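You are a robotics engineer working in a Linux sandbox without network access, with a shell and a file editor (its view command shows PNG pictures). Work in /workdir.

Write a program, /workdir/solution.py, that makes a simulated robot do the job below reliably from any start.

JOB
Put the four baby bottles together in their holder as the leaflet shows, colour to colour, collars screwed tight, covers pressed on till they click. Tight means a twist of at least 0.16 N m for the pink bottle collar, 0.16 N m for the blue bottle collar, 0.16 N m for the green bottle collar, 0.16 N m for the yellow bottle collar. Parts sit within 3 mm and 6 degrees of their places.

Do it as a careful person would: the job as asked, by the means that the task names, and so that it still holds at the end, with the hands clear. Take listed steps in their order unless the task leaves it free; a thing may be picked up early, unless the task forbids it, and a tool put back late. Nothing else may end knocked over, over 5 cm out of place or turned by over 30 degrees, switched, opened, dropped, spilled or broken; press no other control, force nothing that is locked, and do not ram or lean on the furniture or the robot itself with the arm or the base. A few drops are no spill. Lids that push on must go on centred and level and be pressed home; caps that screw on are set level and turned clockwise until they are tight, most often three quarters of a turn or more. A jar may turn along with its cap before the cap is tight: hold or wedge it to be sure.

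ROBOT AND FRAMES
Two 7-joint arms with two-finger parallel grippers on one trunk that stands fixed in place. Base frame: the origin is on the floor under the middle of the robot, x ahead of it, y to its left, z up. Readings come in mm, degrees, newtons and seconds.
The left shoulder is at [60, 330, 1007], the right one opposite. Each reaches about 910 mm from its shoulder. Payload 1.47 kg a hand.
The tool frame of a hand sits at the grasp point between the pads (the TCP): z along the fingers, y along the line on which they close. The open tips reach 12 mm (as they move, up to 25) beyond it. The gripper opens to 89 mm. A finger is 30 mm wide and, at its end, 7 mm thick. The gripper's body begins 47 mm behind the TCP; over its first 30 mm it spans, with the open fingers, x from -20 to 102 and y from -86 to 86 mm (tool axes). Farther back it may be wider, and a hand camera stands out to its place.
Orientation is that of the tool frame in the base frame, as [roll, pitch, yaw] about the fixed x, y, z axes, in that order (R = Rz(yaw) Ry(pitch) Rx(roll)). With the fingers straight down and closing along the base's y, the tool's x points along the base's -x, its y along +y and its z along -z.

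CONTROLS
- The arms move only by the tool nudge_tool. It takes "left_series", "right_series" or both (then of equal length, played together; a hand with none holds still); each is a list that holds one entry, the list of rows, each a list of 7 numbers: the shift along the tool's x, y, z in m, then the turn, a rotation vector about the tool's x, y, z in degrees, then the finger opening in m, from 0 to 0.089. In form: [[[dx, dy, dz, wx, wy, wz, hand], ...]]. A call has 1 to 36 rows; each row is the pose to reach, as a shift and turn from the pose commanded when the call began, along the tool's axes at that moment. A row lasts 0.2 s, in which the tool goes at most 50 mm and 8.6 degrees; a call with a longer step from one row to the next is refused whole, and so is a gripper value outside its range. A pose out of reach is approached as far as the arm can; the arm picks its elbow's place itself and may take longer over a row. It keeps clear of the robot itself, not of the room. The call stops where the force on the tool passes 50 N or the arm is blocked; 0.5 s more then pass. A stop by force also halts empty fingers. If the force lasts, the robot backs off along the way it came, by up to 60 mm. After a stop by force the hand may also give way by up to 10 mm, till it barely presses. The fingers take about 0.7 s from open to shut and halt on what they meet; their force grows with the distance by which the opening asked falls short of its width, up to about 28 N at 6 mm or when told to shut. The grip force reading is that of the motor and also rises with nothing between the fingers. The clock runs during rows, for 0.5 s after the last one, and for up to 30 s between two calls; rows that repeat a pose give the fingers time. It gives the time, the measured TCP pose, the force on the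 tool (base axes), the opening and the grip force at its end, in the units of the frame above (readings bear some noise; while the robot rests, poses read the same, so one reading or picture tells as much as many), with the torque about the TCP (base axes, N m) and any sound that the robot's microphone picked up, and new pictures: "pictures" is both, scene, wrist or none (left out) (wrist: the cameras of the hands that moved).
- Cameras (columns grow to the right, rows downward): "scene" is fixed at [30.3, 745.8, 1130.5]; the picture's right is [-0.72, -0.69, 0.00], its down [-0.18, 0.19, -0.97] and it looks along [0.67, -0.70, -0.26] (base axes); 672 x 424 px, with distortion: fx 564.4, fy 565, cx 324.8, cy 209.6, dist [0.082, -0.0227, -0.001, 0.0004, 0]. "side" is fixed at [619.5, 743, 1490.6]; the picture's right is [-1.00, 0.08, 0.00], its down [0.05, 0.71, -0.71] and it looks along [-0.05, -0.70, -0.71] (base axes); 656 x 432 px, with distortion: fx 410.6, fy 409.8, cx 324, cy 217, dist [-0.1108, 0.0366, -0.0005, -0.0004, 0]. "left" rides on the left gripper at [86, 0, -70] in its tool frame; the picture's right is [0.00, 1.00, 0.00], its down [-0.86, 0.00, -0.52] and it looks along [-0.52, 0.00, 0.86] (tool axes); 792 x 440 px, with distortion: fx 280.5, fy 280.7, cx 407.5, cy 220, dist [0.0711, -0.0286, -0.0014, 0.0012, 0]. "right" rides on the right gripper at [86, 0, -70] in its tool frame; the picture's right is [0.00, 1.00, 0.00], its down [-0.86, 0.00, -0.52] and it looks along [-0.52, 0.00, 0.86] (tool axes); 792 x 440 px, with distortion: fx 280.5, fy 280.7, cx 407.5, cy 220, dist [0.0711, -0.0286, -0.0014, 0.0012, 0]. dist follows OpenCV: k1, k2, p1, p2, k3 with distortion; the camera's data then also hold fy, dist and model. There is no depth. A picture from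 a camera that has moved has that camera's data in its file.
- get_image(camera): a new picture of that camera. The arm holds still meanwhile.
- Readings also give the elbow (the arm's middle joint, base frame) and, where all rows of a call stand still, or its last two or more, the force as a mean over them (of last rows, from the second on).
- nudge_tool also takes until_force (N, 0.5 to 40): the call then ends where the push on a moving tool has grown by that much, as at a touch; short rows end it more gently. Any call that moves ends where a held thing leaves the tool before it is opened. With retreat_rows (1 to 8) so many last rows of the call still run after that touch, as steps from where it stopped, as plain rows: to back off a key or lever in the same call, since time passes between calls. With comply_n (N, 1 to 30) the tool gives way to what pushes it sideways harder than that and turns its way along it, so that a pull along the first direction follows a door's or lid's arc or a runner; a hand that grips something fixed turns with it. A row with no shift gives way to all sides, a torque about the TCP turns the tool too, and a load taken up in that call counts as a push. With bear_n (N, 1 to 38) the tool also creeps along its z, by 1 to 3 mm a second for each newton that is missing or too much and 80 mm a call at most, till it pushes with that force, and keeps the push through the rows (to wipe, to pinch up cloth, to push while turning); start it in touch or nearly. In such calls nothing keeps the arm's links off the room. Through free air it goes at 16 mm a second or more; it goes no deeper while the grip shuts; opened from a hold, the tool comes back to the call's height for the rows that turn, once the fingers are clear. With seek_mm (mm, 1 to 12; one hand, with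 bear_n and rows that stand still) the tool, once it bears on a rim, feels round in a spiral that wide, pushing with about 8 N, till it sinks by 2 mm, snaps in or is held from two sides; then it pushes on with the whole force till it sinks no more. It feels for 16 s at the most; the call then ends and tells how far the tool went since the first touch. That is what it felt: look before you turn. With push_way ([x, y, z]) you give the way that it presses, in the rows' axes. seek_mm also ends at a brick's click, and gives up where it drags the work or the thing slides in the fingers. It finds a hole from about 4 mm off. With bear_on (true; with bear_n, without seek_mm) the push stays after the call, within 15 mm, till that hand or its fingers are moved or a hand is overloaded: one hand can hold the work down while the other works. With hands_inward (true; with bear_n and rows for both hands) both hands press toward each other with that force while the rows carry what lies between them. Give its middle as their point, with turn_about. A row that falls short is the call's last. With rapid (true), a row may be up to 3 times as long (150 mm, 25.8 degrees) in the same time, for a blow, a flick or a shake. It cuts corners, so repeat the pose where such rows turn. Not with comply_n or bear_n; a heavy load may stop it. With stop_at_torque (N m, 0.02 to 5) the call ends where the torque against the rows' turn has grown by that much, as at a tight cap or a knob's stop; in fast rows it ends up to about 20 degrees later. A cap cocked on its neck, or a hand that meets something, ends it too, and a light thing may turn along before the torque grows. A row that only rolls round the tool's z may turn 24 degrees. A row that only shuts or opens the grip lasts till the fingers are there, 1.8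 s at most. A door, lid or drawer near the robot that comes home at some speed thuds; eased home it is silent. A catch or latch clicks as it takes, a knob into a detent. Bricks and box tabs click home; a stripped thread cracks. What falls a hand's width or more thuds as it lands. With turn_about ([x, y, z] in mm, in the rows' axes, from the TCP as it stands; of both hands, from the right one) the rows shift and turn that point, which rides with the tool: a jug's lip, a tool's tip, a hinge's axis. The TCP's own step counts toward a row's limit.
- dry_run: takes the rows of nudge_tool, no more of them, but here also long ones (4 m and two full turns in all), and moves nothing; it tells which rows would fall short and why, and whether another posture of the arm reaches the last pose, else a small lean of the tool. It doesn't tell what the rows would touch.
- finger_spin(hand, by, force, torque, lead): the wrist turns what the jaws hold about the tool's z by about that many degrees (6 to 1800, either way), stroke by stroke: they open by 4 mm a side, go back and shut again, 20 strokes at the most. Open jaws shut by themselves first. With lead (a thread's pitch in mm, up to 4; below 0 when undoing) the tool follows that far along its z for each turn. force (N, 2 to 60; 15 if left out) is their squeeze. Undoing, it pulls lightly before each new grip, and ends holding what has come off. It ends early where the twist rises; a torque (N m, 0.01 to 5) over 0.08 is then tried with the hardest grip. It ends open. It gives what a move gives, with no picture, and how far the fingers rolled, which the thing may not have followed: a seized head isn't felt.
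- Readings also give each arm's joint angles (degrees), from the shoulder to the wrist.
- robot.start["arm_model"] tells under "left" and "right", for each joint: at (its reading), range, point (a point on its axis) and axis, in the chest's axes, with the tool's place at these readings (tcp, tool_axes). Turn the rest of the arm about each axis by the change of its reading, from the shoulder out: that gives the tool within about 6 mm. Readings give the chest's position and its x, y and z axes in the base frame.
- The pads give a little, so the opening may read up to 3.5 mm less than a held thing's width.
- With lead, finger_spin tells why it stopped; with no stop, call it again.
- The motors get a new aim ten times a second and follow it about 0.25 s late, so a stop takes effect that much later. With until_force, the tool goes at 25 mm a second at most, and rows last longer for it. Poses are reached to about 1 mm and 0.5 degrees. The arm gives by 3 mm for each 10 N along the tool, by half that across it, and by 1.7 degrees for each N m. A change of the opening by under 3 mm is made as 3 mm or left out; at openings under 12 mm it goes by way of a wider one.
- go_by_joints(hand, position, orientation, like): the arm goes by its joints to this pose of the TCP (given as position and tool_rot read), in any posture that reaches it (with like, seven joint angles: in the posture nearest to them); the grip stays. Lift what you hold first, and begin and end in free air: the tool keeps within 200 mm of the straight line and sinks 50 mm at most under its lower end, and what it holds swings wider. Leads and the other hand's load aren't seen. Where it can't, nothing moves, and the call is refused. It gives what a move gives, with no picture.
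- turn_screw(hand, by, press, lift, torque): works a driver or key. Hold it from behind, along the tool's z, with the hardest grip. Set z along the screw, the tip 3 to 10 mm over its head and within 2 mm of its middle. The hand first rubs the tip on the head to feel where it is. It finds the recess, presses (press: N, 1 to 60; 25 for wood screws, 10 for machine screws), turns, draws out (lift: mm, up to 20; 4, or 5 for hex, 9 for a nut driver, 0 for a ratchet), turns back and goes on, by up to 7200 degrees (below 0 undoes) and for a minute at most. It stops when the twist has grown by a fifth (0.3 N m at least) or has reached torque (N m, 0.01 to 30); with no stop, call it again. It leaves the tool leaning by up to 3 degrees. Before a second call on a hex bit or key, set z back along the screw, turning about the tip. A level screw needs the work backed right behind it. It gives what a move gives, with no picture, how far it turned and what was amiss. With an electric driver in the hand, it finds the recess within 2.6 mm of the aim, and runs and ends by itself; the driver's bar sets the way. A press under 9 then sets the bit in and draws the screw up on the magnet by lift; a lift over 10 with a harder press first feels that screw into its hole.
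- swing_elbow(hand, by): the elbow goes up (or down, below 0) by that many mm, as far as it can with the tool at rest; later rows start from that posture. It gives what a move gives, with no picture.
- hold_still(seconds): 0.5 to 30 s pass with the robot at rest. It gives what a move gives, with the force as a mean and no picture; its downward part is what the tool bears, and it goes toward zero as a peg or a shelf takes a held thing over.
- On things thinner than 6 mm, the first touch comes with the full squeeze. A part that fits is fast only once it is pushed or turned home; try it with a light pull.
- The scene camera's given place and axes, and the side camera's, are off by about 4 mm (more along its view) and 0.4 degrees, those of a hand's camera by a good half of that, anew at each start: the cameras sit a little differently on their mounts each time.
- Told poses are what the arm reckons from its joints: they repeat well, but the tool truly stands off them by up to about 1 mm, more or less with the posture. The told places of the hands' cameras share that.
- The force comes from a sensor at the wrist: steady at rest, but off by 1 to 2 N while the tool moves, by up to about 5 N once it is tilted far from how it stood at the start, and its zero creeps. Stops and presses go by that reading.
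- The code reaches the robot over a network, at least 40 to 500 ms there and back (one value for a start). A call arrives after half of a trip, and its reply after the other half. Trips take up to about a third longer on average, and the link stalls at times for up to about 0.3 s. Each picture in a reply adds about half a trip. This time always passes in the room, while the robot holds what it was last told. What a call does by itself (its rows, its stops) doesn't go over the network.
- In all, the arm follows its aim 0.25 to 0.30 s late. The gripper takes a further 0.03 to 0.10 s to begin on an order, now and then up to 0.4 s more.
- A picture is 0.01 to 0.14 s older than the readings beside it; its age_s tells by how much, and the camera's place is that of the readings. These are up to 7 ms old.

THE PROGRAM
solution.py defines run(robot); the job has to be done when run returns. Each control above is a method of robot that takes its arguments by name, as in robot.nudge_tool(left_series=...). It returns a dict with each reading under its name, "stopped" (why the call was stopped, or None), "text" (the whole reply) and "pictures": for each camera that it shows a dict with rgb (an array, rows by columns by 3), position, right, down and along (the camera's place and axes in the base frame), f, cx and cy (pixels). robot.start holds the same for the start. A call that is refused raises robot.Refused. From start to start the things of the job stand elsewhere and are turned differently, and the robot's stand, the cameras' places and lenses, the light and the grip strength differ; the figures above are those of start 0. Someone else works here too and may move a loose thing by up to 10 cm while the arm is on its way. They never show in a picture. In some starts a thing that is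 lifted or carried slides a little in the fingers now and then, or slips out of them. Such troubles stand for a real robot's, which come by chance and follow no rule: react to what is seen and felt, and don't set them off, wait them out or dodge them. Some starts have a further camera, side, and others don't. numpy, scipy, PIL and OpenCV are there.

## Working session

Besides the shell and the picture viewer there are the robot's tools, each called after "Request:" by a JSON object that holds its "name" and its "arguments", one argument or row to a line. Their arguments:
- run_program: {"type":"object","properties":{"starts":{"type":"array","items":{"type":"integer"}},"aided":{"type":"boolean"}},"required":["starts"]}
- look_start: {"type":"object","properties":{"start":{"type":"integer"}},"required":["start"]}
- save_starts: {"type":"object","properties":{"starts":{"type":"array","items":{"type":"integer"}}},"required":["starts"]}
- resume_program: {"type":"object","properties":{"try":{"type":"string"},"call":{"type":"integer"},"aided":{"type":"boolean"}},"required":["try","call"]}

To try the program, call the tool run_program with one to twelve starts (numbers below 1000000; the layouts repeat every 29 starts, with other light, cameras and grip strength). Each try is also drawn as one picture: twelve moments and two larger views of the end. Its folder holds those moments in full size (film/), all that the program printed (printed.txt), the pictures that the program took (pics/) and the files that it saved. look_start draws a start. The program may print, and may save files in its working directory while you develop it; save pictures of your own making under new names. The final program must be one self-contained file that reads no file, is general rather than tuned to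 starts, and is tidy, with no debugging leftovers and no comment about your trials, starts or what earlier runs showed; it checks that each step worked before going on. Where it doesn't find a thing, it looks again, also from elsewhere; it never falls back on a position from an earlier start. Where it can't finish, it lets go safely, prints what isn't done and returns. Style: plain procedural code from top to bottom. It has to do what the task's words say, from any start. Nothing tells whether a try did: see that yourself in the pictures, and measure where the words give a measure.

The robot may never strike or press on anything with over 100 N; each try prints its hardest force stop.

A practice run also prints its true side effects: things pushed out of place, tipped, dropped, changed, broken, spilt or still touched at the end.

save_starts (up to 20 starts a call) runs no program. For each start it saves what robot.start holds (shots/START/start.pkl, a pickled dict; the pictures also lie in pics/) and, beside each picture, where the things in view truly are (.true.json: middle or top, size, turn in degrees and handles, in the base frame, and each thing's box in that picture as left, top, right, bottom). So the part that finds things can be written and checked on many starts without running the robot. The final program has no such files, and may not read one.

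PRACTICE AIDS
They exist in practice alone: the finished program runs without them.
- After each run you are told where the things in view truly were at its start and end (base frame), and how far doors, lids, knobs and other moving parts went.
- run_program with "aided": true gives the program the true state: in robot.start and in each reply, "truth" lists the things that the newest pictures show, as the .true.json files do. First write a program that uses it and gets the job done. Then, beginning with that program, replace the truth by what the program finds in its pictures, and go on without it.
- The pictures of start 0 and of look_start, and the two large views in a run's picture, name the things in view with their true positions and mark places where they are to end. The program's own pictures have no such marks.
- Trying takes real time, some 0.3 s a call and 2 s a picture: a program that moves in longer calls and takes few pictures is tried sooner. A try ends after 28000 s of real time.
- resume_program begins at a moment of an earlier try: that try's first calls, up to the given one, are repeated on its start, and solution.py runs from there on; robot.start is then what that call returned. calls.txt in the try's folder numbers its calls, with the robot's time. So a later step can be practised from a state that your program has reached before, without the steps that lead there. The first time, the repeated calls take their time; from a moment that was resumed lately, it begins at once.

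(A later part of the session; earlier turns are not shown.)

Request:
{"name": "run_program", "arguments": {
  "starts": [33,34,35,36,37,38],
  "aided": true
}}

```text
start 33: the program ran to its end; ended at 1601 s after 692 calls; force stops 0; side effects: none; picture: runs/021_start33/film.png
truly, at the start (base frame, mm): pink baby bottle middle [732.0, 299.0, 789.0], turned -75.0 degrees; vent tube middle [734.0, -153.0, 784.0], turned -75.0 degrees; bottle teat middle [649.0, 248.0, 760.0], turned -80.0 degrees; blue baby bottle middle [625.0, 408.0, 789.0], turned -80.0 degrees; vent tube middle [751.0, -216.0, 784.0], turned -75.0 degrees; bottle teat middle [679.0, 173.0, 760.0], turned -109.0 degrees; green baby bottle middle [635.0, 319.0, 789.0], turned -61.0 degrees; vent tube middle [798.0, -135.0, 784.0], turned -75.0 degrees; bottle teat middle [655.0, 71.0, 760.0], turned -69.0 degrees; yellow baby bottle middle [768.0, 401.0, 789.0], turned -69.0 degrees; vent tube middle [815.0, -199.0, 784.0], turned -75.0 degrees; bottle teat middle [650.0, -8.0, 760.0], turned -79.0 degrees; pink bottle collar middle [588.0, 70.0, 752.0], turned -82.0 degrees; pink teat cover middle [656.0, -116.0, 762.0], turned -73.0 degrees; blue bottle collar middle [548.0, 212.0, 752.0], turned -82.0 degrees; blue teat cover middle [563.0, -122.0, 762.0], turned -88.0 degrees
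truly, at the end (base frame, mm): pink baby bottle middle [752.0, 222.0, 794.0], turned 93.0 degrees; vent tube middle [752.0, 222.0, 818.0], turned 139.0 degrees; bottle teat middle [750.0, 143.0, 868.0], turned -47.0 degrees; blue baby bottle middle [750.0, 143.0, 794.0], turned -76.0 degrees; vent tube middle [750.0, -13.0, 819.0], turned -64.0 degrees; bottle teat middle [752.0, 222.0, 868.0], turned 83.0 degrees; green baby bottle middle [751.0, 67.0, 794.0], turned -67.0 degrees; vent tube middle [750.0, 143.0, 819.0], turned -13.0 degrees; bottle teat middle [752.0, 67.0, 868.0], turned -56.0 degrees; yellow baby bottle middle [750.0, -13.0, 794.0], turned -106.0 degrees; vent tube middle [752.0, 67.0, 818.0], turned -42.0 degrees; bottle teat middle [750.0, -13.0, 868.0], turned -86.0 degrees; pink bottle collar middle [752.0, 222.0, 845.0], turned -122.0 degrees; pink teat cover middle [752.0, 222.0, 873.0], turned -46.0 degrees; blue bottle collar middle [750.0, 143.0, 848.0], turned 141.0 degrees; blue teat cover middle [569.0, 5.0, 762.0], turned -78.0 degrees
F(-0.3 0.3 0.5) 
632 1368 put_aside -> None 
632 1368 put_on -> False 
   UNSEEN pic 93 collar/bl(752.8 143.2 833.6) f1.02 -> collar/bl(752.4 140.4 833.6) f0.57
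   UNSEEN pic 93 collar/ye(751.5 -12.2 833.6) f1.01 -> collar/ye(752.3 -12.6 833.6) f0.65
641 1396 SURVEY pic 101 cpu 9 3 loose of 5 {'pink': 5, 'blue': 3, 'green': 4, 'yellow': 3} holder (751.9 104.8 770.6 -0.0) bias (-1.5 0.1 -1.0)
    cover/ye(655.6 -211.5 741.1) f1.11 cover/bl(569.5 5.4 741.1) f1.03 cover/gr(547.0 -219.8 741.1) f0.91
641 1396 plan_step collar blue -> None 
641 1396 plan_step collar yellow -> None 
650 1431 SURVEY pic 109 cpu 8 3 loose of 5 {'pink': 5, 'blue': 3, 'green': 4, 'yellow': 3} holder (751.9 104.8 770.6 -0.0) bias (-1.5 0.1 -1.0)
    cover/ye(655.6 -211.5 741.1) f1.09 cover/bl(569.6 5.4 741.1) f1.02 cover/gr(547.0 -219.8 741.1) f0.90
650 1431 plan_step collar blue -> None 
650 1431 plan_step collar yellow -> None 
659 1465 SURVEY pic 117 cpu 9 3 loose of 5 {'pink': 5, 'blue': 3, 'green': 4, 'yellow': 3} holder (751.9 104.8 770.6 -0.0) bias (-1.5 0.1 -1.0)
    cover/ye(655.5 -211.7 741.1) f1.10 cover/bl(569.8 5.0 741.1) f1.02 cover/gr(546.7 -220.0 741.1) f0.90
659 1465 plan_step collar yellow -> None 
668 1500 SURVEY pic 125 cpu 8 3 loose of 5 {'pink': 5, 'blue': 3, 'green': 4, 'yellow': 3} holder (751.9 104.8 770.6 -0.0) bias (-1.5 0.1 -1.0)
    cover/ye(655.6 -211.9 741.1) f1.10 cover/bl(569.6 5.5 741.1) f1.02 cover/gr(547.0 -219.8 741.1) f0.91
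668 1500 plan_step collar yellow -> None 
677 1534 SURVEY pic 133 cpu 9 3 loose of 5 {'pink': 5, 'blue': 3, 'green': 4, 'yellow': 3} holder (751.9 104.8 770.6 -0.0) bias (-1.5 0.1 -1.0)
    cover/ye(655.3 -211.8 741.1) f1.11 cover/bl(569.7 5.3 741.1) f1.00 cover/gr(546.5 -220.1 741.1) f0.91
677 1534 plan_step cover green -> plan left cover/gr(546.5 -220.1 741.1) f0.91 (752.5 65.8 853.1) w-2.6 lean 14 yaw -49 -21 
683 1560 take -> cover/gr(-8.3 0.0 32.6)ax(2.5 0.0 -9.7) f1.02 gap 42.3 F(0.5 0.1 2.2) 
684 1567 bring_near -> cover/gr(-7.3 0.0 32.2)ax(2.5 0.0 -9.7) f0.80 gap 42.3 F(0.0 0.0 0.0) 
686 1572 lower -> 5.14 gap 47.9 F(0.0 0.1 0.3) 
687 1589 seat_load -> True gap 47.9 F(-0.1 -2.6 6.6) 
689 1594 press_on -> True gap 47.9 F(0.1 -2.2 2.7) heard: snap
691 1597 let_go -> cover/gr(751.9 67.2 853.1) f0.80 
691 1597 put_on -> True 
Not done - blue bottle: collar, cover not put on; yellow bottle: collar, cover not put on; yellow collar: not known to be tight; blue collar: not known to be tight; green collar: not known to be tight

start 34: the program ran to its end; ended at 1699 s after 634 calls; force stops 1, the hardest at 57 N; side effects: none; picture: runs/021_start34/film.png
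truly, at the start (base frame, mm): pink baby bottle middle [711.0, 291.0, 789.0], turned -106.0 degrees; vent tube middle [739.0, -174.0, 784.0], turned -63.0 degrees; bottle teat middle [668.0, 206.0, 760.0], turned -102.0 degrees; blue baby bottle middle [554.0, 418.0, 789.0], turned -84.0 degrees; vent tube middle [769.0, -233.0, 784.0], turned -63.0 degrees; bottle teat middle [679.0, 122.0, 760.0], turned -100.0 degrees; green baby bottle middle [598.0, 312.0, 789.0], turned -96.0 degrees; vent tube middle [798.0, -144.0, 784.0], turned -63.0 degrees; bottle teat middle [669.0, 53.0, 760.0], turned -94.0 degrees; yellow baby bottle middle [639.0, 418.0, 789.0], turned -81.0 degrees; vent tube middle [828.0, -203.0, 784.0], turned -63.0 degrees; bottle teat middle [669.0, -20.0, 760.0], turned -96.0 degrees; pink bottle collar middle [568.0, 77.0, 752.0], turned -100.0 degrees; pink teat cover middle [662.0, -95.0, 762.0], turned -97.0 degrees; blue bottle collar middle [582.0, 234.0, 752.0], turned -88.0 degrees; blue teat cover middle [557.0, -101.0, 762.0], turned -72.0 degrees
truly, at the end (base frame, mm): pink baby bottle middle [752.0, 223.0, 794.0], turned -126.0 degrees; vent tube middle [752.0, 223.0, 819.0], turned -33.0 degrees; bottle teat middle [752.0, 223.0, 868.0], turned -100.0 degrees; blue baby bottle middle [750.0, 145.0, 794.0], turned -98.0 degrees; vent tube middle [750.0, -12.0, 819.0], turned -48.0 degrees; bottle teat middle [563.0, 173.0, 763.0], turned 160.0 degrees; green baby bottle middle [536.0, 99.0, 765.0], turned 160.0 degrees; vent tube middle [750.0, 146.0, 818.0], turned -11.0 degrees; bottle teat middle [750.0, 146.0, 868.0], turned -66.0 degrees; yellow baby bottle middle [750.0, -12.0, 794.0], turned -118.0 degrees; vent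 tube middle [545.0, 124.0, 763.0], turned 167.0 degrees; bottle teat middle [751.0, -12.0, 868.0], turned -94.0 degrees; pink bottle collar middle [752.0, 223.0, 847.0], turned -72.0 degrees; pink teat cover middle [752.0, 223.0, 875.0], turned -70.0 degrees; blue bottle collar middle [750.0, 145.0, 846.0], turned -163.0 degrees; blue teat cover middle [750.0, 145.0, 874.0], turned -46.0 degrees
5 loose of 9 {'pink': 4, 'blue': 4, 'green': 0, 'yellow': 3} holder (750.7 105.2 769.8 -0.2) bias (-0.2 0.8 0.2)
    bottle/gr(588.3 3.8 740.3) f0.61 cover/ye(656.3 -207.8 740.3) f1.05 cover/pi(661.0 -95.0 740.3) f1.04 cover/gr(578.1 -244.3 740.3) f0.92 cover/bl(555.9 -100.6 740.3) f0.80
588 1489 plan_step collar yellow -> None 
597 1538 SURVEY pic 153 cpu 23 5 loose of 9 {'pink': 4, 'blue': 4, 'green': 0, 'yellow': 3} holder (750.7 105.2 769.8 -0.2) bias (-0.2 0.8 0.2)
    bottle/gr(588.1 3.5 740.3) f0.60 cover/ye(656.4 -208.4 740.3) f1.04 cover/pi(661.1 -95.1 740.3) f1.03 cover/gr(578.2 -244.7 740.3) f0.89 cover/bl(556.0 -100.7 740.3) f0.81
597 1538 plan_step collar yellow -> None 
606 1586 SURVEY pic 161 cpu 23 5 loose of 9 {'pink': 4, 'blue': 4, 'green': 0, 'yellow': 3} holder (750.7 105.2 769.8 -0.2) bias (-0.2 0.8 0.2)
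    bottle/gr(588.1 4.1 740.3) f0.61 cover/ye(656.3 -208.0 740.3) f1.06 cover/pi(660.9 -94.7 740.3) f1.02 cover/gr(578.2 -244.3 740.3) f0.91 cover/bl(555.9 -100.4 740.3) f0.82
606 1586 plan_step cover pink -> plan left cover/pi(660.9 -94.7 740.3) f1.02 (752.1 222.5 852.3) w-2.6 lean 14 yaw -35 -9 
612 1625 take -> cover/pi(-7.9 0.0 32.6)ax(2.4 0.0 -9.7) f1.03 gap 43.6 F(-0.2 0.0 2.6) T(-0.6 0.1 -0.2) t0 
613 1632 bring_near -> cover/pi(-7.1 -0.0 31.9)ax(2.4 0.0 -9.7) f0.77 gap 43.2 F(0.0 0.0 0.0) T(-0.5 -0.2 1.5) t0 
615 1636 lower -> 2.43 gap 48.0 F(-0.3 -0.2 0.0) 
615 1636 seat_load -> True gap 48.0 F(-0.3 -0.2 0.0) 
618 1644 press_on -> True gap 48.4 F(0.0 -0.4 2.7) heard: snap
620 1647 let_go -> cover/pi(751.0 222.8 852.3) f0.90 T(-1.0 -0.2 -0.2) t0 
620 1647 put_on -> True 
620 1647 plan_step cover blue -> plan left cover/bl(555.9 -100.4 740.3) f0.82 (751.8 144.8 852.3) w-2.3 lean 14 yaw -41 -15 
621 1650 neighbours_in_place -> True 
625 1658 take -> cover/bl(-7.1 -0.0 32.8)ax(2.4 0.0 -9.7) f0.99 gap 43.2 F(0.1 -0.3 0.1) T(-0.9 -0.0 -0.2) t0 
626 1665 bring_near -> cover/bl(-6.5 -0.0 32.3)ax(2.4 -0.0 -9.7) f0.81 gap 43.2 F(0.0 0.0 0.0) T(-0.1 0.1 0.8) t0 
628 1670 lower -> 5.13 gap 48.0 F(0.1 -0.1 0.0) 
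629 1688 seat_load -> True gap 48.0 F(1.3 -0.8 7.3) 
631 1692 press_on -> True gap 48.0 F(0.7 -0.7 2.3) heard: snap
633 1695 let_go -> cover/bl(749.8 145.9 852.3) f0.88 T(-0.2 0.9 0.8) t0 
633 1695 put_on -> True 
Not done - green bottle: bottle, vent, teat, collar, cover not put on; yellow bottle: collar, cover not put on; yellow collar: not known to be tight; pink collar: not known to be tight; blue collar: not known to be tight

start 35: the program ran to its end; ended at 1508 s after 664 calls; force stops 0; side effects: none; picture: runs/021_start35/film.png
truly, at the start (base frame, mm): pink baby bottle middle [732.0, 291.0, 789.0], turned -90.0 degrees; vent tube middle [760.0, -134.0, 784.0], turned -125.0 degrees; bottle teat middle [659.0, 271.0, 760.0], turned -103.0 degrees; blue baby bottle middle [610.0, 397.0, 789.0], turned -91.0 degrees; vent tube middle [721.0, -188.0, 784.0], turned -125.0 degrees; bottle teat middle [652.0, 129.0, 760.0], turned -76.0 degrees; green baby bottle middle [568.0, 291.0, 789.0], turned -82.0 degrees; vent tube middle [813.0, -172.0, 784.0], turned -125.0 degrees; bottle teat middle [666.0, 45.0, 760.0], turned -91.0 degrees; yellow baby bottle middle [705.0, 391.0, 789.0], turned -86.0 degrees; vent tube middle [775.0, -226.0, 784.0], turned -125.0 degrees; bottle teat middle [642.0, -52.0, 760.0], turned -88.0 degrees; pink bottle collar middle [568.0, 55.0, 752.0], turned -84.0 degrees; pink teat cover middle [640.0, -126.0, 762.0], turned -95.0 degrees; blue bottle collar middle [579.0, 212.0, 752.0], turned -99.0 degrees; blue teat cover middle [569.0, -130.0, 762.0], turned -88.0 degrees
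truly, at the end (base frame, mm): pink baby bottle middle [750.0, 222.0, 794.0], turned 166.0 degrees; vent tube middle [750.0, 222.0, 818.0], turned 175.0 degrees; bottle teat middle [750.0, 221.0, 868.0], turned 168.0 degrees; blue baby bottle middle [750.0, 144.0, 794.0], turned 137.0 degrees; vent tube middle [750.0, 143.0, 818.0], turned 164.0 degrees; bottle teat middle [750.0, 143.0, 868.0], turned -172.0 degrees; green baby bottle middle [751.0, 66.0, 794.0], turned -74.0 degrees; vent tube middle [751.0, 65.0, 818.0], turned -84.0 degrees; bottle teat middle [751.0, -12.0, 868.0], turned 82.0 degrees; yellow baby bottle middle [751.0, -12.0, 794.0], turned 59.0 degrees; vent tube middle [751.0, -12.0, 818.0], turned 66.0 degrees; bottle teat middle [751.0, 65.0, 868.0], turned -42.0 degrees; pink bottle collar middle [750.0, 222.0, 845.0], turned -37.0 degrees; pink teat cover middle [750.0, 222.0, 873.0], turned -66.0 degrees; blue bottle collar middle [750.0, 144.0, 845.0], turned -85.0 degrees; blue teat cover middle [750.0, 144.0, 873.0], turned -61.0 degrees
p cover pink -> plan left cover/pi(640.3 -125.3 740.9) f1.04 (751.0 222.1 852.9) w-2.4 lean 14 yaw -38 -9 
614 1372 neighbours_in_place -> True 
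618 1380 take -> cover/pi(-7.4 0.0 32.8)ax(2.4 -0.0 -9.7) f0.97 gap 42.9 F(-0.3 -0.1 1.7) T(0.4 -0.4 0.4) t0 
619 1388 bring_near -> cover/pi(-7.3 0.0 31.8)ax(2.4 -0.0 -9.7) f0.84 gap 42.9 F(0.0 0.0 0.0) T(0.8 0.2 1.6) t0 
621 1393 lower -> 0.06 gap 48.0 F(0.1 0.0 0.7) 
621 1393 seat_load -> True gap 48.0 F(0.1 0.0 0.7) 
623 1398 press_on -> True gap 48.0 F(0.6 0.4 2.7) heard: snap
625 1401 let_go -> cover/pi(750.2 222.1 852.9) f0.81 T(0.2 0.1 2.4) t0 
625 1401 put_on -> True 
625 1401 plan_step cover blue -> plan left cover/bl(569.7 -129.9 740.9) f0.94 (751.9 143.5 852.9) w-2.3 lean 14 yaw -42 -15 
626 1405 neighbours_in_place -> True 
630 1414 take -> cover/bl(-7.9 0.0 32.3)ax(2.4 0.0 -9.7) f0.99 gap 41.7 F(0.0 0.3 0.1) T(0.7 0.6 0.4) t0 
631 1421 bring_near -> cover/bl(-6.6 0.0 31.6)ax(2.4 -0.0 -9.7) f0.74 gap 41.7 F(0.0 0.0 0.0) T(0.8 0.5 1.9) t0 
633 1426 lower -> 0.72 gap 46.8 F(0.1 0.2 1.0) 
633 1426 seat_load -> True gap 46.8 F(0.1 0.2 1.0) 
636 1434 press_on -> True gap 46.8 F(0.7 -0.6 2.0) heard: snap
638 1437 let_go -> cover/bl(750.8 143.5 852.9) f0.72 T(0.8 -0.5 2.4) t0 
638 1437 put_on -> True 
638 1437 plan_step cover green -> plan left cover/gr(566.6 -205.7 740.9) f0.79 (751.6 65.5 852.9) w-2.3 lean 14 yaw -47 -21 
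639 1441 neighbours_in_place -> True 
643 1449 take -> cover/gr(-7.6 0.0 32.8)ax(2.4 -0.0 -9.7) f1.03 gap 42.3 F(-0.3 -0.4 2.2) 
644 1456 bring_near -> cover/gr(-6.8 0.0 32.2)ax(2.4 0.0 -9.7) f0.75 gap 42.3 F(0.0 0.0 0.0) 
646 1461 lower -> 1.08 gap 48.0 F(0.0 -0.4 1.0) 
646 1461 seat_load -> True gap 48.0 F(0.0 -0.4 1.0) 
648 1466 press_on -> True gap 48.0 F(0.6 -0.6 2.2) heard: snap
650 1469 let_go -> cover/gr(750.8 65.8 852.9) f0.73 
650 1469 put_on -> True 
650 1469 plan_step cover yellow -> plan right cover/ye(635.1 -215.0 740.9) f1.11 (751.3 -12.2 852.9) w-2.9 lean 20 yaw 11 25 
652 1477 neighbours_in_place -> True 
656 1485 take -> cover/ye(-9.2 -0.0 32.9)ax(3.4 0.0 -9.4) f1.05 gap 42.0 F(-0.2 -0.4 0.4) 
657 1491 bring_near -> cover/ye(-7.8 0.0 31.8)ax(3.4 -0.0 -9.4) f0.85 gap 42.0 F(0.0 0.0 0.0) 
659 1496 lower -> 1.05 gap 47.1 F(0.1 0.1 0.9) 
659 1496 seat_load -> True gap 47.1 F(0.1 0.1 0.9) 
661 1501 press_on -> True gap 47.1 F(0.9 -0.3 3.7) heard: snap
663 1504 let_go -> cover/ye(752.1 -11.6 852.9) f0.80 
663 1504 put_on -> True 
Not done - green collar: not known to be tight

start 36: the program ran to its end; ended at 1789 s after 645 calls; force stops 0; side effects: none; picture: runs/021_start36/film.png
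truly, at the start (base frame, mm): pink baby bottle middle [730.0, 298.0, 789.0], turned -79.0 degrees; vent tube middle [726.0, -139.0, 784.0], turned -87.0 degrees; bottle teat middle [682.0, 207.0, 760.0], turned -55.0 degrees; blue baby bottle middle [552.0, 396.0, 789.0], turned -103.0 degrees; vent tube middle [729.0, -205.0, 784.0], turned -87.0 degrees; bottle teat middle [669.0, 121.0, 760.0], turned -95.0 degrees; green baby bottle middle [556.0, 302.0, 789.0], turned -78.0 degrees; vent tube middle [792.0, -136.0, 784.0], turned -87.0 degrees; bottle teat middle [674.0, 46.0, 760.0], turned -80.0 degrees; yellow baby bottle middle [691.0, 393.0, 789.0], turned -102.0 degrees; vent tube middle [795.0, -202.0, 784.0], turned -87.0 degrees; bottle teat middle [678.0, -18.0, 760.0], turned -104.0 degrees; pink bottle collar middle [561.0, 65.0, 752.0], turned -73.0 degrees; pink teat cover middle [644.0, -130.0, 762.0], turned -102.0 degrees; blue bottle collar middle [553.0, 212.0, 752.0], turned -104.0 degrees; blue teat cover middle [564.0, -116.0, 762.0], turned -73.0 degrees
truly, at the end (base frame, mm): pink baby bottle middle [751.0, 221.0, 794.0], turned -104.0 degrees; vent tube middle [751.0, 221.0, 819.0], turned -65.0 degrees; bottle teat middle [752.0, 66.0, 868.0], turned -64.0 degrees; blue baby bottle middle [752.0, 144.0, 794.0], turned -89.0 degrees; vent tube middle [752.0, -13.0, 819.0], turned -73.0 degrees; bottle teat middle [751.0, 221.0, 868.0], turned -102.0 degrees; green baby bottle middle [751.0, 66.0, 794.0], turned -112.0 degrees; vent tube middle [752.0, 144.0, 818.0], turned -24.0 degrees; bottle teat middle [752.0, -13.0, 868.0], turned -77.0 degrees; yellow baby bottle middle [752.0, -13.0, 794.0], turned -133.0 degrees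; vent tube middle [752.0, 66.0, 818.0], turned -68.0 degrees; bottle teat middle [752.0, 144.0, 868.0], turned -43.0 degrees; pink bottle collar middle [751.0, 221.0, 845.0], turned 140.0 degrees; pink teat cover middle [751.0, 221.0, 874.0], turned -73.0 degrees; blue bottle collar middle [752.0, 144.0, 850.0], turned -71.0 degrees; blue teat cover middle [570.0, 6.0, 762.0], turned -65.0 degrees
llar/gr(753.7 69.2 834.2) f0.49
   UNSEEN pic 103 collar/ye(751.4 -13.4 834.2) f1.05 -> collar/ye(753.0 -18.0 834.2) f0.56
590 1456 SURVEY pic 111 cpu 23 3 loose of 9 {'pink': 5, 'blue': 0, 'green': 3, 'yellow': 3} holder (751.7 104.1 771.2 -0.3) bias (1.1 0.5 -0.4)
    cover/ye(657.7 -226.6 741.7) f1.11 cover/bl(570.4 5.0 741.7) f1.03 cover/gr(554.1 -200.5 741.7) f0.96
590 1456 plan_step bottle blue -> None 
599 1508 SURVEY pic 119 cpu 22 3 loose of 9 {'pink': 5, 'blue': 0, 'green': 3, 'yellow': 3} holder (751.7 104.1 771.2 -0.3) bias (1.1 0.5 -0.4)
    cover/ye(657.8 -226.3 741.7) f1.11 cover/bl(570.2 5.3 741.7) f1.02 cover/gr(553.9 -200.9 741.7) f0.95
599 1508 plan_step bottle blue -> None 
608 1557 SURVEY pic 127 cpu 23 3 loose of 9 {'pink': 5, 'blue': 0, 'green': 3, 'yellow': 3} holder (751.7 104.1 771.2 -0.3) bias (1.1 0.5 -0.4)
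    cover/ye(657.4 -226.8 741.7) f1.12 cover/bl(570.2 5.0 741.7) f1.03 cover/gr(554.0 -200.3 741.7) f0.97
608 1557 plan_step collar green -> None 
608 1557 plan_step collar yellow -> None 
617 1609 SURVEY pic 135 cpu 22 3 loose of 9 {'pink': 5, 'blue': 0, 'green': 3, 'yellow': 3} holder (751.7 104.1 771.2 -0.3) bias (1.1 0.5 -0.4)
    cover/ye(657.6 -226.1 741.7) f1.12 cover/bl(570.4 4.9 741.7) f1.02 cover/gr(553.6 -200.6 741.7) f0.98
617 1609 plan_step collar green -> None 
617 1609 plan_step collar yellow -> None 
626 1659 SURVEY pic 143 cpu 24 3 loose of 9 {'pink': 5, 'blue': 0, 'green': 3, 'yellow': 3} holder (751.7 104.1 771.2 -0.3) bias (1.1 0.5 -0.4)
    cover/ye(657.4 -226.4 741.7) f1.11 cover/bl(570.0 4.9 741.7) f1.03 cover/gr(553.7 -200.9 741.7) f0.99
626 1659 plan_step collar yellow -> None 
635 1710 SURVEY pic 151 cpu 24 3 loose of 9 {'pink': 5, 'blue': 0, 'green': 3, 'yellow': 3} holder (751.7 104.1 771.2 -0.3) bias (1.1 0.5 -0.4)
    cover/ye(657.5 -226.2 741.7) f1.08 cover/bl(570.3 4.7 741.7) f1.02 cover/gr(554.0 -200.7 741.7) f0.95
635 1710 plan_step collar yellow -> None 
644 1763 SURVEY pic 159 cpu 23 3 loose of 9 {'pink': 5, 'blue': 0, 'green': 3, 'yellow': 3} holder (751.7 104.1 771.2 -0.3) bias (1.1 0.5 -0.4)
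    cover/ye(657.6 -226.1 741.7) f1.13 cover/bl(570.4 4.9 741.7) f1.03 cover/gr(553.6 -200.6 741.7) f0.98
Not done - blue bottle: bottle, vent, teat, collar, cover not put on; green bottle: collar, cover not put on; yellow bottle: collar, cover not put on; pink collar: not known to be tight; yellow collar: not known to be tight; blue collar: not known to be tight; green collar: not known to be tight

start 37: the program ran to its end; ended at 1669 s after 705 calls; force stops 0; side effects: none; picture: runs/021_start37/film.png
truly, at the start (base frame, mm): pink baby bottle middle [685.0, 294.0, 789.0], turned -99.0 degrees; vent tube middle [738.0, -176.0, 784.0], turned -79.0 degrees; bottle teat middle [664.0, 198.0, 760.0], turned -100.0 degrees; blue baby bottle middle [582.0, 424.0, 789.0], turned -95.0 degrees; vent tube middle [751.0, -241.0, 784.0], turned -79.0 degrees; bottle teat middle [663.0, 137.0, 760.0], turned -100.0 degrees; green baby bottle middle [566.0, 339.0, 789.0], turned -88.0 degrees; vent tube middle [803.0, -163.0, 784.0], turned -79.0 degrees; bottle teat middle [636.0, 58.0, 760.0], turned -59.0 degrees; yellow baby bottle middle [760.0, 374.0, 789.0], turned -85.0 degrees; vent tube middle [816.0, -228.0, 784.0], turned -79.0 degrees; bottle teat middle [645.0, -10.0, 760.0], turned -86.0 degrees; pink bottle collar middle [565.0, 75.0, 752.0], turned -99.0 degrees; pink teat cover middle [647.0, -82.0, 762.0], turned -85.0 degrees; blue bottle collar middle [543.0, 240.0, 752.0], turned -93.0 degrees; blue teat cover middle [555.0, -110.0, 762.0], turned -88.0 degrees
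truly, at the end (base frame, mm): pink baby bottle middle [750.0, 221.0, 794.0], turned -105.0 degrees; vent tube middle [750.0, 222.0, 819.0], turned -37.0 degrees; bottle teat middle [750.0, 222.0, 868.0], turned -81.0 degrees; blue baby bottle middle [752.0, 143.0, 794.0], turned -99.0 degrees; vent tube middle [752.0, -11.0, 818.0], turned -66.0 degrees; bottle teat middle [753.0, 144.0, 868.0], turned -77.0 degrees; green baby bottle middle [751.0, 67.0, 794.0], turned -54.0 degrees; vent tube middle [753.0, 144.0, 818.0], turned -38.0 degrees; bottle teat middle [751.0, 67.0, 868.0], turned -2.0 degrees; yellow baby bottle middle [751.0, -11.0, 794.0], turned -121.0 degrees; vent tube middle [751.0, 66.0, 818.0], turned -2.0 degrees; bottle teat middle [752.0, -11.0, 868.0], turned -89.0 degrees; pink bottle collar middle [750.0, 221.0, 847.0], turned 27.0 degrees; pink teat cover middle [750.0, 221.0, 876.0], turned -57.0 degrees; blue bottle collar middle [752.0, 143.0, 845.0], turned 105.0 degrees; blue teat cover middle [752.0, 143.0, 874.0], turned -61.0 degrees
43 1400 seat_load -> False gap 46.8 F(1.0 -1.6 5.6) 
645 1407 lower -> 2.97 gap 46.8 F(-0.2 0.4 1.2) 
646 1408 put_aside -> None 
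646 1408 put_on -> False 
   UNSEEN pic 97 collar/gr(751.3 66.4 833.7) f1.02 -> collar/gr(750.9 70.7 833.7) f0.44
655 1435 SURVEY pic 105 cpu 9 2 loose of 3 {'pink': 5, 'blue': 5, 'green': 3, 'yellow': 4} holder (751.0 104.8 770.7 -0.1) bias (0.2 0.9 0.7)
    cover/ye(660.0 -175.3 741.2) f1.10 cover/gr(567.2 7.5 741.2) f1.00
655 1435 plan_step collar green -> None 
664 1469 SURVEY pic 113 cpu 9 2 loose of 3 {'pink': 5, 'blue': 5, 'green': 3, 'yellow': 4} holder (751.0 104.8 770.7 -0.1) bias (0.2 0.9 0.7)
    cover/ye(659.8 -175.6 741.2) f1.09 cover/gr(567.5 7.2 741.2) f1.00
664 1469 plan_step collar green -> None 
   UNSEEN pic 113 teat/(752.6 64.9 849.2) f0.61 -> teat/(750.5 66.3 849.2) f0.44
   UNSEEN pic 113 vent/(752.9 65.4 786.2) f0.86 -> vent/(755.6 60.8 786.2) f0.32
   UNSEEN pic 113 bottle/gr(752.1 64.9 746.2) f0.85 -> bottle/gr(750.3 65.4 746.2) f0.40
673 1502 SURVEY pic 121 cpu 22 2 loose of 6 {'pink': 5, 'blue': 5, 'green': 0, 'yellow': 4} holder (751.0 104.8 770.7 -0.1) bias (0.2 0.9 0.7)
    cover/ye(659.8 -175.6 741.2) f1.08 cover/gr(567.4 7.6 741.2) f0.99
673 1502 plan_step bottle green -> None 
682 1549 SURVEY pic 129 cpu 22 2 loose of 6 {'pink': 5, 'blue': 5, 'green': 0, 'yellow': 4} holder (751.0 104.8 770.7 -0.1) bias (0.2 0.9 0.7)
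    cover/ye(659.6 -175.8 741.2) f1.08 cover/gr(567.3 7.3 741.2) f1.01
682 1549 plan_step bottle green -> None 
691 1597 SURVEY pic 137 cpu 24 2 loose of 6 {'pink': 5, 'blue': 5, 'green': 0, 'yellow': 4} holder (751.0 104.8 770.7 -0.1) bias (0.2 0.9 0.7)
    cover/ye(659.7 -175.7 741.2) f1.08 cover/gr(567.4 7.5 741.2) f1.01
691 1597 plan_step cover yellow -> plan right cover/ye(659.7 -175.7 741.2) f1.08 (752.0 -12.8 853.2) w-2.5 lean 20 yaw 14 25 
696 1630 take -> cover/ye(-8.4 0.0 33.1)ax(3.4 -0.0 -9.4) f1.06 gap 41.5 F(-0.2 -0.2 0.1) 
697 1635 bring_near -> cover/ye(-7.2 0.0 32.1)ax(3.4 -0.0 -9.4) f0.78 gap 41.5 F(0.0 0.0 0.0) 
699 1640 lower -> 2.98 gap 46.3 F(0.0 -0.1 0.9) 
700 1657 seat_load -> True gap 46.3 F(-1.1 -1.8 6.3) 
702 1662 press_on -> True gap 46.3 F(0.8 0.0 2.8) heard: snap
704 1664 let_go -> cover/ye(751.1 -12.2 853.2) f0.85 
704 1664 put_on -> True 
Not done - green bottle: bottle, vent, teat, collar, cover not put on; yellow collar: not known to be tight; pink collar: not known to be tight; blue collar: not known to be tight; green collar: not known to be tight

start 38: the program ran to its end; ended at 1716 s after 627 calls; force stops 0; side effects: none; picture: runs/021_start38/film.png
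truly, at the start (base frame, mm): pink baby bottle middle [739.0, 292.0, 789.0], turned -99.0 degrees; vent tube middle [746.0, -164.0, 784.0], turned -109.0 degrees; bottle teat middle [645.0, 196.0, 760.0], turned -83.0 degrees; blue baby bottle middle [607.0, 395.0, 789.0], turned -97.0 degrees; vent tube middle [724.0, -226.0, 784.0], turned -109.0 degrees; bottle teat middle [637.0, 142.0, 760.0], turned -93.0 degrees; green baby bottle middle [662.0, 300.0, 789.0], turned -85.0 degrees; vent tube middle [809.0, -186.0, 784.0], turned -109.0 degrees; bottle teat middle [656.0, 62.0, 760.0], turned -96.0 degrees; yellow baby bottle middle [690.0, 425.0, 789.0], turned -92.0 degrees; vent tube middle [787.0, -248.0, 784.0], turned -109.0 degrees; bottle teat middle [676.0, -12.0, 760.0], turned -80.0 degrees; pink bottle collar middle [551.0, 78.0, 752.0], turned -85.0 degrees; pink teat cover middle [705.0, -88.0, 762.0], turned -81.0 degrees; blue bottle collar middle [583.0, 247.0, 752.0], turned -81.0 degrees; blue teat cover middle [594.0, -111.0, 762.0], turned -118.0 degrees
truly, at the end (base frame, mm): pink baby bottle middle [750.0, 221.0, 794.0], turned -123.0 degrees; vent tube middle [751.0, 221.0, 819.0], turned -86.0 degrees; bottle teat middle [751.0, 221.0, 868.0], turned -85.0 degrees; blue baby bottle middle [752.0, 143.0, 794.0], turned -45.0 degrees; vent tube middle [750.0, 67.0, 818.0], turned -76.0 degrees; bottle teat middle [752.0, 143.0, 868.0], turned -3.0 degrees; green baby bottle middle [750.0, 67.0, 794.0], turned -93.0 degrees; vent tube middle [752.0, 143.0, 818.0], turned 3.0 degrees; bottle teat middle [750.0, 66.0, 868.0], turned -81.0 degrees; yellow baby bottle middle [750.0, -12.0, 794.0], turned -129.0 degrees; vent tube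 middle [750.0, -13.0, 818.0], turned -95.0 degrees; bottle teat middle [750.0, -13.0, 868.0], turned -78.0 degrees; pink bottle collar middle [750.0, 221.0, 850.0], turned -69.0 degrees; pink teat cover middle [705.0, -88.0, 762.0], turned -81.0 degrees; blue bottle collar middle [752.0, 143.0, 845.0], turned 112.0 degrees; blue teat cover middle [752.0, 143.0, 873.0], turned -92.0 degrees
, 'blue': 4, 'green': 3, 'yellow': 3} holder (749.9 105.9 769.0 0.0) bias (0.3 -0.4 1.0)
    cover/ye(636.1 -236.7 739.5) f1.07 cover/gr(563.8 -240.3 739.5) f0.97 cover/bl(593.0 -110.0 739.5) f0.94 cover/pi(704.3 -86.9 739.5) f0.92
577 1440 plan_step bottle pink -> None 
586 1493 SURVEY pic 116 cpu 24 4 loose of 10 {'pink': 0, 'blue': 4, 'green': 3, 'yellow': 3} holder (749.9 105.9 769.0 0.0) bias (0.3 -0.4 1.0)
    cover/ye(636.0 -237.3 739.5) f1.06 cover/gr(563.7 -240.4 739.5) f0.99 cover/bl(592.9 -109.7 739.5) f0.94 cover/pi(704.1 -86.6 739.5) f0.93
586 1493 plan_step collar green -> None 
586 1493 plan_step collar yellow -> None 
595 1546 SURVEY pic 124 cpu 23 4 loose of 10 {'pink': 0, 'blue': 4, 'green': 3, 'yellow': 3} holder (749.9 105.9 769.0 0.0) bias (0.3 -0.4 1.0)
    cover/ye(635.7 -236.6 739.5) f1.09 cover/gr(563.8 -240.2 739.5) f0.96 cover/pi(703.9 -86.8 739.5) f0.94 cover/bl(593.1 -109.4 739.5) f0.93
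595 1546 plan_step collar green -> None 
595 1546 plan_step collar yellow -> None 
604 1599 SURVEY pic 132 cpu 23 4 loose of 10 {'pink': 0, 'blue': 4, 'green': 3, 'yellow': 3} holder (749.9 105.9 769.0 0.0) bias (0.3 -0.4 1.0)
    cover/ye(635.7 -237.1 739.5) f1.06 cover/gr(563.9 -240.2 739.5) f0.97 cover/bl(593.1 -109.8 739.5) f0.94 cover/pi(704.0 -86.7 739.5) f0.93
604 1599 plan_step collar yellow -> None 
613 1651 SURVEY pic 140 cpu 25 4 loose of 10 {'pink': 0, 'blue': 4, 'green': 3, 'yellow': 3} holder (749.9 105.9 769.0 0.0) bias (0.3 -0.4 1.0)
    cover/ye(635.5 -236.7 739.5) f1.05 cover/gr(563.7 -240.3 739.5) f0.94 cover/bl(593.0 -109.6 739.5) f0.93 cover/pi(704.2 -87.0 739.5) f0.91
613 1651 plan_step cover blue -> plan left cover/bl(593.0 -109.6 739.5) f0.93 (750.5 143.7 851.5) w-2.2 lean 14 yaw -40 -15 
618 1688 take -> cover/bl(-7.3 -0.0 32.5)ax(2.4 -0.0 -9.7) f0.83 gap 42.4 F(-0.2 0.0 2.4) T(-0.6 2.1 -1.0) t0 
619 1695 bring_near -> cover/bl(-5.9 0.0 31.8)ax(2.4 0.0 -9.7) f0.67 gap 42.4 F(0.0 0.0 0.0) T(-0.7 0.9 1.1) t0 
621 1700 lower -> 0.64 gap 46.7 F(-0.2 0.2 1.0) 
621 1700 seat_load -> True gap 46.7 F(-0.2 0.2 1.0) 
624 1708 press_on -> True gap 46.7 F(0.5 0.1 2.8) heard: snap
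626 1712 let_go -> cover/bl(751.3 143.7 851.5) f0.70 T(-0.7 0.7 1.0) t0 
626 1712 put_on -> True 
Not done - pink bottle: bottle, vent, teat, collar, cover not put on; green bottle: collar, cover not put on; yellow bottle: collar, cover not put on; yellow collar: not known to be tight; pink collar: not known to be tight; green collar: not known to be tight
```

```bash
cd /workdir; for s in 33 35; do echo == $s; grep -n "stroke\|  tw \|STOP\|LEDGE\|screw_tight" runs/021_start$s/printed.txt | cut -c1-170 | head -62; done
```

```text
== 33
107:165 434 stroke (752.4 221.8 835.1) -> [] gap 56.0 F(-0.5 0.2 -0.2) 
108:      tw 0.02 gap 41.2 F(-6.9 1.4 29.4) B-96/z794/t0 C-87/z849/t0
109:      tw 0.04 gap 41.2 F(-7.7 1.2 30.3) B-97/z794/t0 C-109/z849/t0
110:      tw 0.03 gap 41.2 F(-7.5 1.7 31.2) B-97/z794/t0 C-131/z849/t0
111:      tw 0.04 gap 41.2 F(-7.0 0.8 30.8) B-97/z794/t0 C-153/z849/t0
112:176 453 stroke (752.4 221.8 836.9) -> [0.02, 0.04, 0.03, 0.04] gap 55.7 F(0.0 0.2 0.3) 
113:      tw 0.02 gap 41.2 F(-6.4 1.8 30.5) B-97/z794/t0 C-177/z849/t0
114:      tw 0.00 gap 41.2 F(-8.9 1.3 30.3) B-97/z794/t0 C161/z849/t0
115:      tw 0.02 gap 41.2 F(-8.5 1.0 31.8) B-97/z794/t0 C139/z848/t0
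116:      tw 0.01 gap 41.2 F(-7.6 0.7 31.5) B-97/z794/t0 C117/z848/t0
117:187 473 stroke (752.4 221.8 835.4) -> [0.02, 0.00, 0.02, 0.01] gap 55.7 F(0.0 0.2 0.1) 
118:      tw 0.03 gap 41.2 F(-7.9 2.0 30.7) B-97/z794/t0 C94/z848/t0
119:      tw 0.03 gap 41.2 F(-7.8 2.0 29.8) B-97/z794/t0 C72/z848/t0
120:      tw 0.03 gap 41.2 F(-9.5 2.2 31.6) B-97/z794/t0 C50/z848/t0
121:      tw 0.02 gap 41.2 F(-5.7 2.2 31.2) B-97/z794/t0 C28/z847/t0
122:198 492 stroke (752.4 221.8 835.2) -> [0.03, 0.03, 0.03, 0.02] gap 55.7 F(-0.1 0.3 -0.1) 
123:      tw 0.02 gap 41.2 F(-7.7 0.9 30.0) B-98/z794/t0 C3/z847/t0
124:      tw -0.02 gap 41.2 F(-8.9 1.6 31.2) B-98/z794/t0 C-19/z847/t0
125:      tw 0.02 gap 41.2 F(-7.5 1.1 30.2) B-98/z794/t0 C-42/z847/t0
126:      tw -0.01 gap 41.2 F(-7.9 1.0 31.6) B-98/z794/t0 C-63/z847/t0
127:209 512 stroke (752.4 221.8 833.4) -> [0.02, -0.02, 0.02, -0.01] gap 55.7 F(-0.2 0.2 0.1) 
128:      tw 0.03 gap 41.2 F(-9.1 1.7 29.5) B-98/z794/t0 C-87/z847/t0
129:      tw 0.03 gap 41.2 F(-8.5 1.2 30.3) B-98/z794/t0 C-109/z846/t0
130:      tw 0.02 gap 41.2 F(-7.8 1.3 31.1) B-98/z794/t0 C-131/z846/t0
131:      tw 0.03 gap 41.2 F(-7.0 0.9 31.2) B-98/z794/t0 C-153/z846/t0
132:220 532 stroke (752.4 221.8 834.3) -> [0.03, 0.03, 0.02, 0.03] gap 55.7 F(-0.1 0.1 0.1) 
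133:      tw 0.03 gap 41.7 F(-8.3 2.7 30.5) B-97/z794/t0 C-175/z846/t0
134:      tw 0.02 gap 41.7 F(-8.6 2.5 30.8) B-97/z794/t0 C163/z846/t0
135:      tw -0.06 gap 41.7 F(-7.5 2.2 31.7) B-97/z794/t0 C141/z845/t0
136:      tw 0.02 gap 41.7 F(-6.1 1.5 30.9) B-97/z794/t0 C119/z845/t0
137:231 552 stroke (752.4 221.8 833.4) -> [0.03, 0.02, -0.06, 0.02] gap 56.0 F(-0.1 0.3 0.2) 
138:      tw 0.04 gap 41.7 F(-8.3 1.5 29.9) B-97/z794/t0 C96/z845/t0
139:      tw 0.02 gap 41.7 F(-9.3 1.9 30.3) B-97/z794/t0 C74/z845/t0
140:      tw 0.16 gap 41.7 F(-8.2 3.0 31.9) B-100/z794/t0 C53/z845/t0
141:      tw 0.24 gap 42.0 F(-6.5 2.6 31.6) B-115/z794/t0 C34/z845/t0
142:242 572 stroke (752.4 221.8 832.4) -> [0.04, 0.02, 0.16, 0.24] gap 56.3 F(0.2 0.0 0.5) 
143:      tw 0.26 gap 42.0 F(-8.7 3.1 31.3) B-137/z794/t1 C12/z845/t1
144:      tw 0.08 gap 42.0 F(-8.9 2.9 29.5) B-158/z795/t1 C-10/z845/t1
145:      tw 0.02 gap 41.7 F(-4.8 2.9 30.0) B-171/z794/t0 C-24/z845/t0
146:      tw 0.12 gap 40.9 F(-2.2 -1.1 31.4) B175/z794/t0 C-38/z845/t0
147:253 592 stroke (752.4 221.8 832.2) -> [0.26, 0.08, 0.02, 0.12] gap 56.0 F(0.0 -0.1 0.3) 
148:      tw 0.34 gap 40.9 F(-8.6 2.9 29.6) B154/z794/t0 C-60/z845/t0
149:      tw 0.13 gap 40.9 F(-6.4 2.6 29.8) B132/z794/t1 C-82/z845/t1
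150:      tw 0.31 gap 40.9 F(-9.1 3.0 32.5) B111/z794/t1 C-104/z845/t1
151:      tw 0.18 gap 41.2 F(-7.9 3.4 33.3) B94/z794/t0 C-121/z845/t0
152:264 612 stroke (752.4 221.8 832.3) -> [0.34, 0.13, 0.31, 0.18] gap 55.7 F(0.0 0.3 0.0) 
154:266 614 screw_tight -> [True, collar/pi(751.8 222.6 833.6) f0.74] 
163:      tw 0.01 gap 40.3 F(-6.7 -2.4 29.5) B-101/z794/t1
164:      tw -0.04 gap 40.3 F(-6.8 -1.6 30.2) B-101/z794/t1
165:      tw -0.03 gap 40.3 F(-6.8 -1.7 31.7) B-102/z794/t0
166:      tw -0.01 gap 40.3 F(-0.9 0.6 30.5) B-102/z794/t0
167:289 668 stroke (751.5 -12.2 837.1) -> [0.01, -0.04, -0.03, -0.01] gap 56.0 F(-0.2 0.2 0.2) 
168:294 679 stroke (751.5 -12.2 834.9) -> [] gap 55.7 F(0.3 0.0 -0.1) 
169:   STOP 298 stopped in row 1 (right hand): the held thing left the tool; the commanded pose is now the measured one (751.7 -11.2 876.8) (0.0 0.0 0.0) 
170:299 688 stroke (751.5 -12.2 831.3) -> [] gap 55.7 F(0.1 0.0 0.0) 
171:   NO LEDGE (751.5 -12.2 831.3) gap 56.0 B-104/z794/t0
172:307 702 stroke (751.5 -12.2 835.1) -> [] gap 55.7 F(-0.4 -0.3 0.1) 
173:312 710 stroke (751.5 -12.2 835.0) -> [] gap 56.0 F(-0.1 0.1 0.2) 
174:317 719 stroke (751.5 -12.2 832.1) -> [] gap 56.3 F(0.1 -0.1 -0.1) 
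175:322 728 stroke (751.5 -12.2 834.6) -> [] gap 56.0 F(-0.1 0.0 0.1) 
176:      tw 0.01 gap 43.1 F(-5.1 -2.0 29.3) B-105/z794/t1
177:      tw 0.00 gap 43.1 F(-4.9 -2.1 30.2) B-105/z795/t2
== 35
107:      tw 0.00 gap 41.1 F(-4.5 1.6 30.0) B-103/z794/t1 C-87/z849/t1
108:      tw -0.03 gap 41.1 F(-3.7 1.1 29.3) B-103/z794/t1 C-108/z849/t1
109:      tw -0.06 gap 41.1 F(-4.9 1.5 31.4) B-103/z794/t1 C-130/z849/t1
110:      tw -0.06 gap 41.1 F(-4.3 0.8 32.3) B-103/z794/t0 C-152/z849/t0
111:171 479 stroke (751.5 220.8 835.9) -> [0.00, -0.03, -0.06, -0.06] gap 55.5 F(0.2 0.2 0.5) 
112:      tw 0.01 gap 41.1 F(-5.0 1.8 29.5) B-104/z794/t1 C-176/z848/t1
113:      tw -0.03 gap 41.1 F(-5.0 1.5 29.7) B-104/z794/t1 C162/z848/t1
114:      tw -0.05 gap 41.1 F(-5.2 1.8 30.8) B-104/z794/t1 C140/z848/t1
115:      tw -0.08 gap 41.1 F(-5.4 1.8 31.9) B-104/z794/t1 C118/z848/t1
116:182 500 stroke (751.5 220.8 834.7) -> [0.01, -0.03, -0.05, -0.08] gap 55.5 F(-0.2 0.3 0.7) 
117:      tw 0.02 gap 41.1 F(-3.4 2.0 29.3) B-104/z794/t1 C95/z848/t1
118:      tw -0.02 gap 41.1 F(-3.7 1.8 30.0) B-104/z794/t1 C72/z847/t1
119:      tw -0.05 gap 41.1 F(-4.6 0.8 31.3) B-104/z794/t1 C50/z847/t1
120:      tw -0.05 gap 41.1 F(-5.2 1.3 31.7) B-104/z794/t1 C29/z847/t1
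121:193 520 stroke (751.5 220.8 834.1) -> [0.02, -0.02, -0.05, -0.05] gap 55.5 F(-0.5 0.4 0.8) 
122:      tw -0.02 gap 41.7 F(-4.6 2.1 30.3) B-105/z794/t1 C6/z847/t1
123:      tw -0.03 gap 41.7 F(-4.6 1.6 30.3) B-105/z794/t1 C-16/z847/t1
124:      tw -0.07 gap 41.7 F(-6.2 2.4 31.5) B-105/z794/t1 C-38/z847/t1
125:      tw -0.07 gap 41.7 F(-5.4 1.3 32.0) B-105/z794/t0 C-60/z846/t0
126:204 541 stroke (751.5 220.8 834.3) -> [-0.02, -0.03, -0.07, -0.07] gap 56.1 F(-0.1 0.6 0.2) 
127:      tw 0.00 gap 41.7 F(-6.0 1.1 31.1) B-105/z794/t1 C-83/z846/t1
128:      tw -0.05 gap 41.7 F(-6.1 1.7 30.9) B-105/z794/t1 C-105/z846/t1
129:      tw -0.06 gap 41.7 F(-5.7 1.5 30.7) B-105/z794/t1 C-127/z846/t1
130:      tw -0.07 gap 41.7 F(-7.5 2.3 32.6) B-105/z794/t1 C-149/z846/t1
131:215 561 stroke (751.5 220.8 833.7) -> [0.00, -0.05, -0.06, -0.07] gap 56.1 F(-0.1 0.5 0.3) 
132:      tw 0.01 gap 42.0 F(-6.4 1.5 30.3) B-104/z794/t1 C-171/z846/t1
133:      tw -0.03 gap 42.0 F(-6.6 1.4 30.4) B-104/z794/t1 C167/z846/t1
134:      tw -0.04 gap 42.0 F(-6.3 1.3 31.3) B-104/z794/t1 C145/z845/t1
135:      tw -0.03 gap 42.0 F(-8.1 1.6 31.5) B-105/z794/t0 C123/z845/t0
136:226 582 stroke (751.5 220.8 832.0) -> [0.01, -0.03, -0.04, -0.03] gap 56.1 F(0.1 0.4 0.4) 
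137:      tw 0.01 gap 42.0 F(-7.2 1.3 30.9) B-104/z794/t1 C100/z845/t1
138:      tw -0.01 gap 42.0 F(-7.1 1.4 30.7) B-104/z794/t1 C79/z845/t1
139:      tw 0.10 gap 42.0 F(-7.2 1.9 30.4) B-105/z794/t1 C57/z845/t1
140:      tw 0.02 gap 41.7 F(-3.9 1.9 30.6) B-115/z794/t0 C44/z845/t0
141:237 603 stroke (751.5 220.8 831.1) -> [0.01, -0.01, 0.10, 0.02] gap 56.1 F(-0.1 0.4 0.4) 
142:      tw 0.28 gap 41.7 F(-7.3 3.3 29.8) B-136/z794/t1 C22/z845/t1
143:      tw 0.25 gap 41.7 F(-8.8 4.0 31.8) B-157/z794/t1 C0/z845/t1
144:      tw 0.12 gap 41.1 F(-8.1 4.1 32.1) B-179/z794/t1 C-21/z845/t1
145:      tw 0.19 gap 40.8 F(-5.2 3.5 30.9) B167/z794/t0 C-36/z845/t0
146:248 624 stroke (751.5 220.8 832.2) -> [0.28, 0.25, 0.12, 0.19] gap 56.4 F(-0.1 0.2 0.4) 
148:250 627 screw_tight -> [True, collar/pi(750.2 222.2 833.4) f0.80] 
157:      tw 0.02 gap 42.0 F(-3.6 -0.6 29.6) B-104/z794/t1
158:      tw 0.02 gap 42.0 F(-3.8 -2.2 30.3) B-104/z794/t1
159:      tw 0.01 gap 42.0 F(-3.6 -2.2 31.2) B-105/z794/t1
160:      tw 0.02 gap 42.0 F(-2.8 -2.1 32.0) B-105/z794/t0
161:274 699 stroke (750.3 -13.2 836.0) -> [0.02, 0.02, 0.01, 0.02] gap 55.5 F(0.1 0.2 2.3) 
162:      tw 0.04 gap 41.7 F(-5.7 -1.6 29.3) B-104/z794/t1
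163:      tw 0.03 gap 41.7 F(-5.9 -2.6 30.0) B-104/z794/t1
164:      tw 0.04 gap 41.7 F(-6.2 -2.6 32.0) B-104/z794/t1
165:      tw 0.07 gap 41.7 F(-6.0 -2.3 32.5) B-104/z794/t1
166:285 720 stroke (750.3 -13.2 834.6) -> [0.04, 0.03, 0.04, 0.07] gap 56.1 F(0.0 -0.4 0.0) 
167:      tw 0.04 gap 41.7 F(-4.4 -2.3 29.5) B-104/z794/t1
168:      tw 0.04 gap 41.7 F(-4.5 -2.2 29.8) B-104/z794/t1
169:      tw 0.07 gap 41.7 F(-6.0 -3.5 31.9) B-104/z794/t1
170:      tw 0.07 gap 41.7 F(-5.6 -2.9 32.1) B-104/z794/t0
171:296 740 stroke (750.3 -13.2 835.1) -> [0.04, 0.04, 0.07, 0.07] gap 55.5 F(-0.3 -0.4 0.0) 
172:301 750 stroke (750.3 -13.2 833.4) -> [] gap 56.1 F(-0.1 -0.3 -0.2) 
173:      tw 0.03 gap 40.8 F(-6.4 -1.8 29.7) B-104/z794/t1
174:      tw 0.08 gap 40.8 F(-6.7 -2.1 30.4) B-104/z794/t1
175:      tw 0.03 gap 40.8 F(-6.2 -1.5 30.5) B-104/z794/t1
176:      tw 0.08 gap 40.8 F(-5.6 -1.5 32.4) B-104/z794/t1
177:312 770 stroke (750.3 -13.2 833.8) -> [0.03, 0.08, 0.03, 0.08] gap 56.4 F(-0.4 0.0 -0.2) 
```

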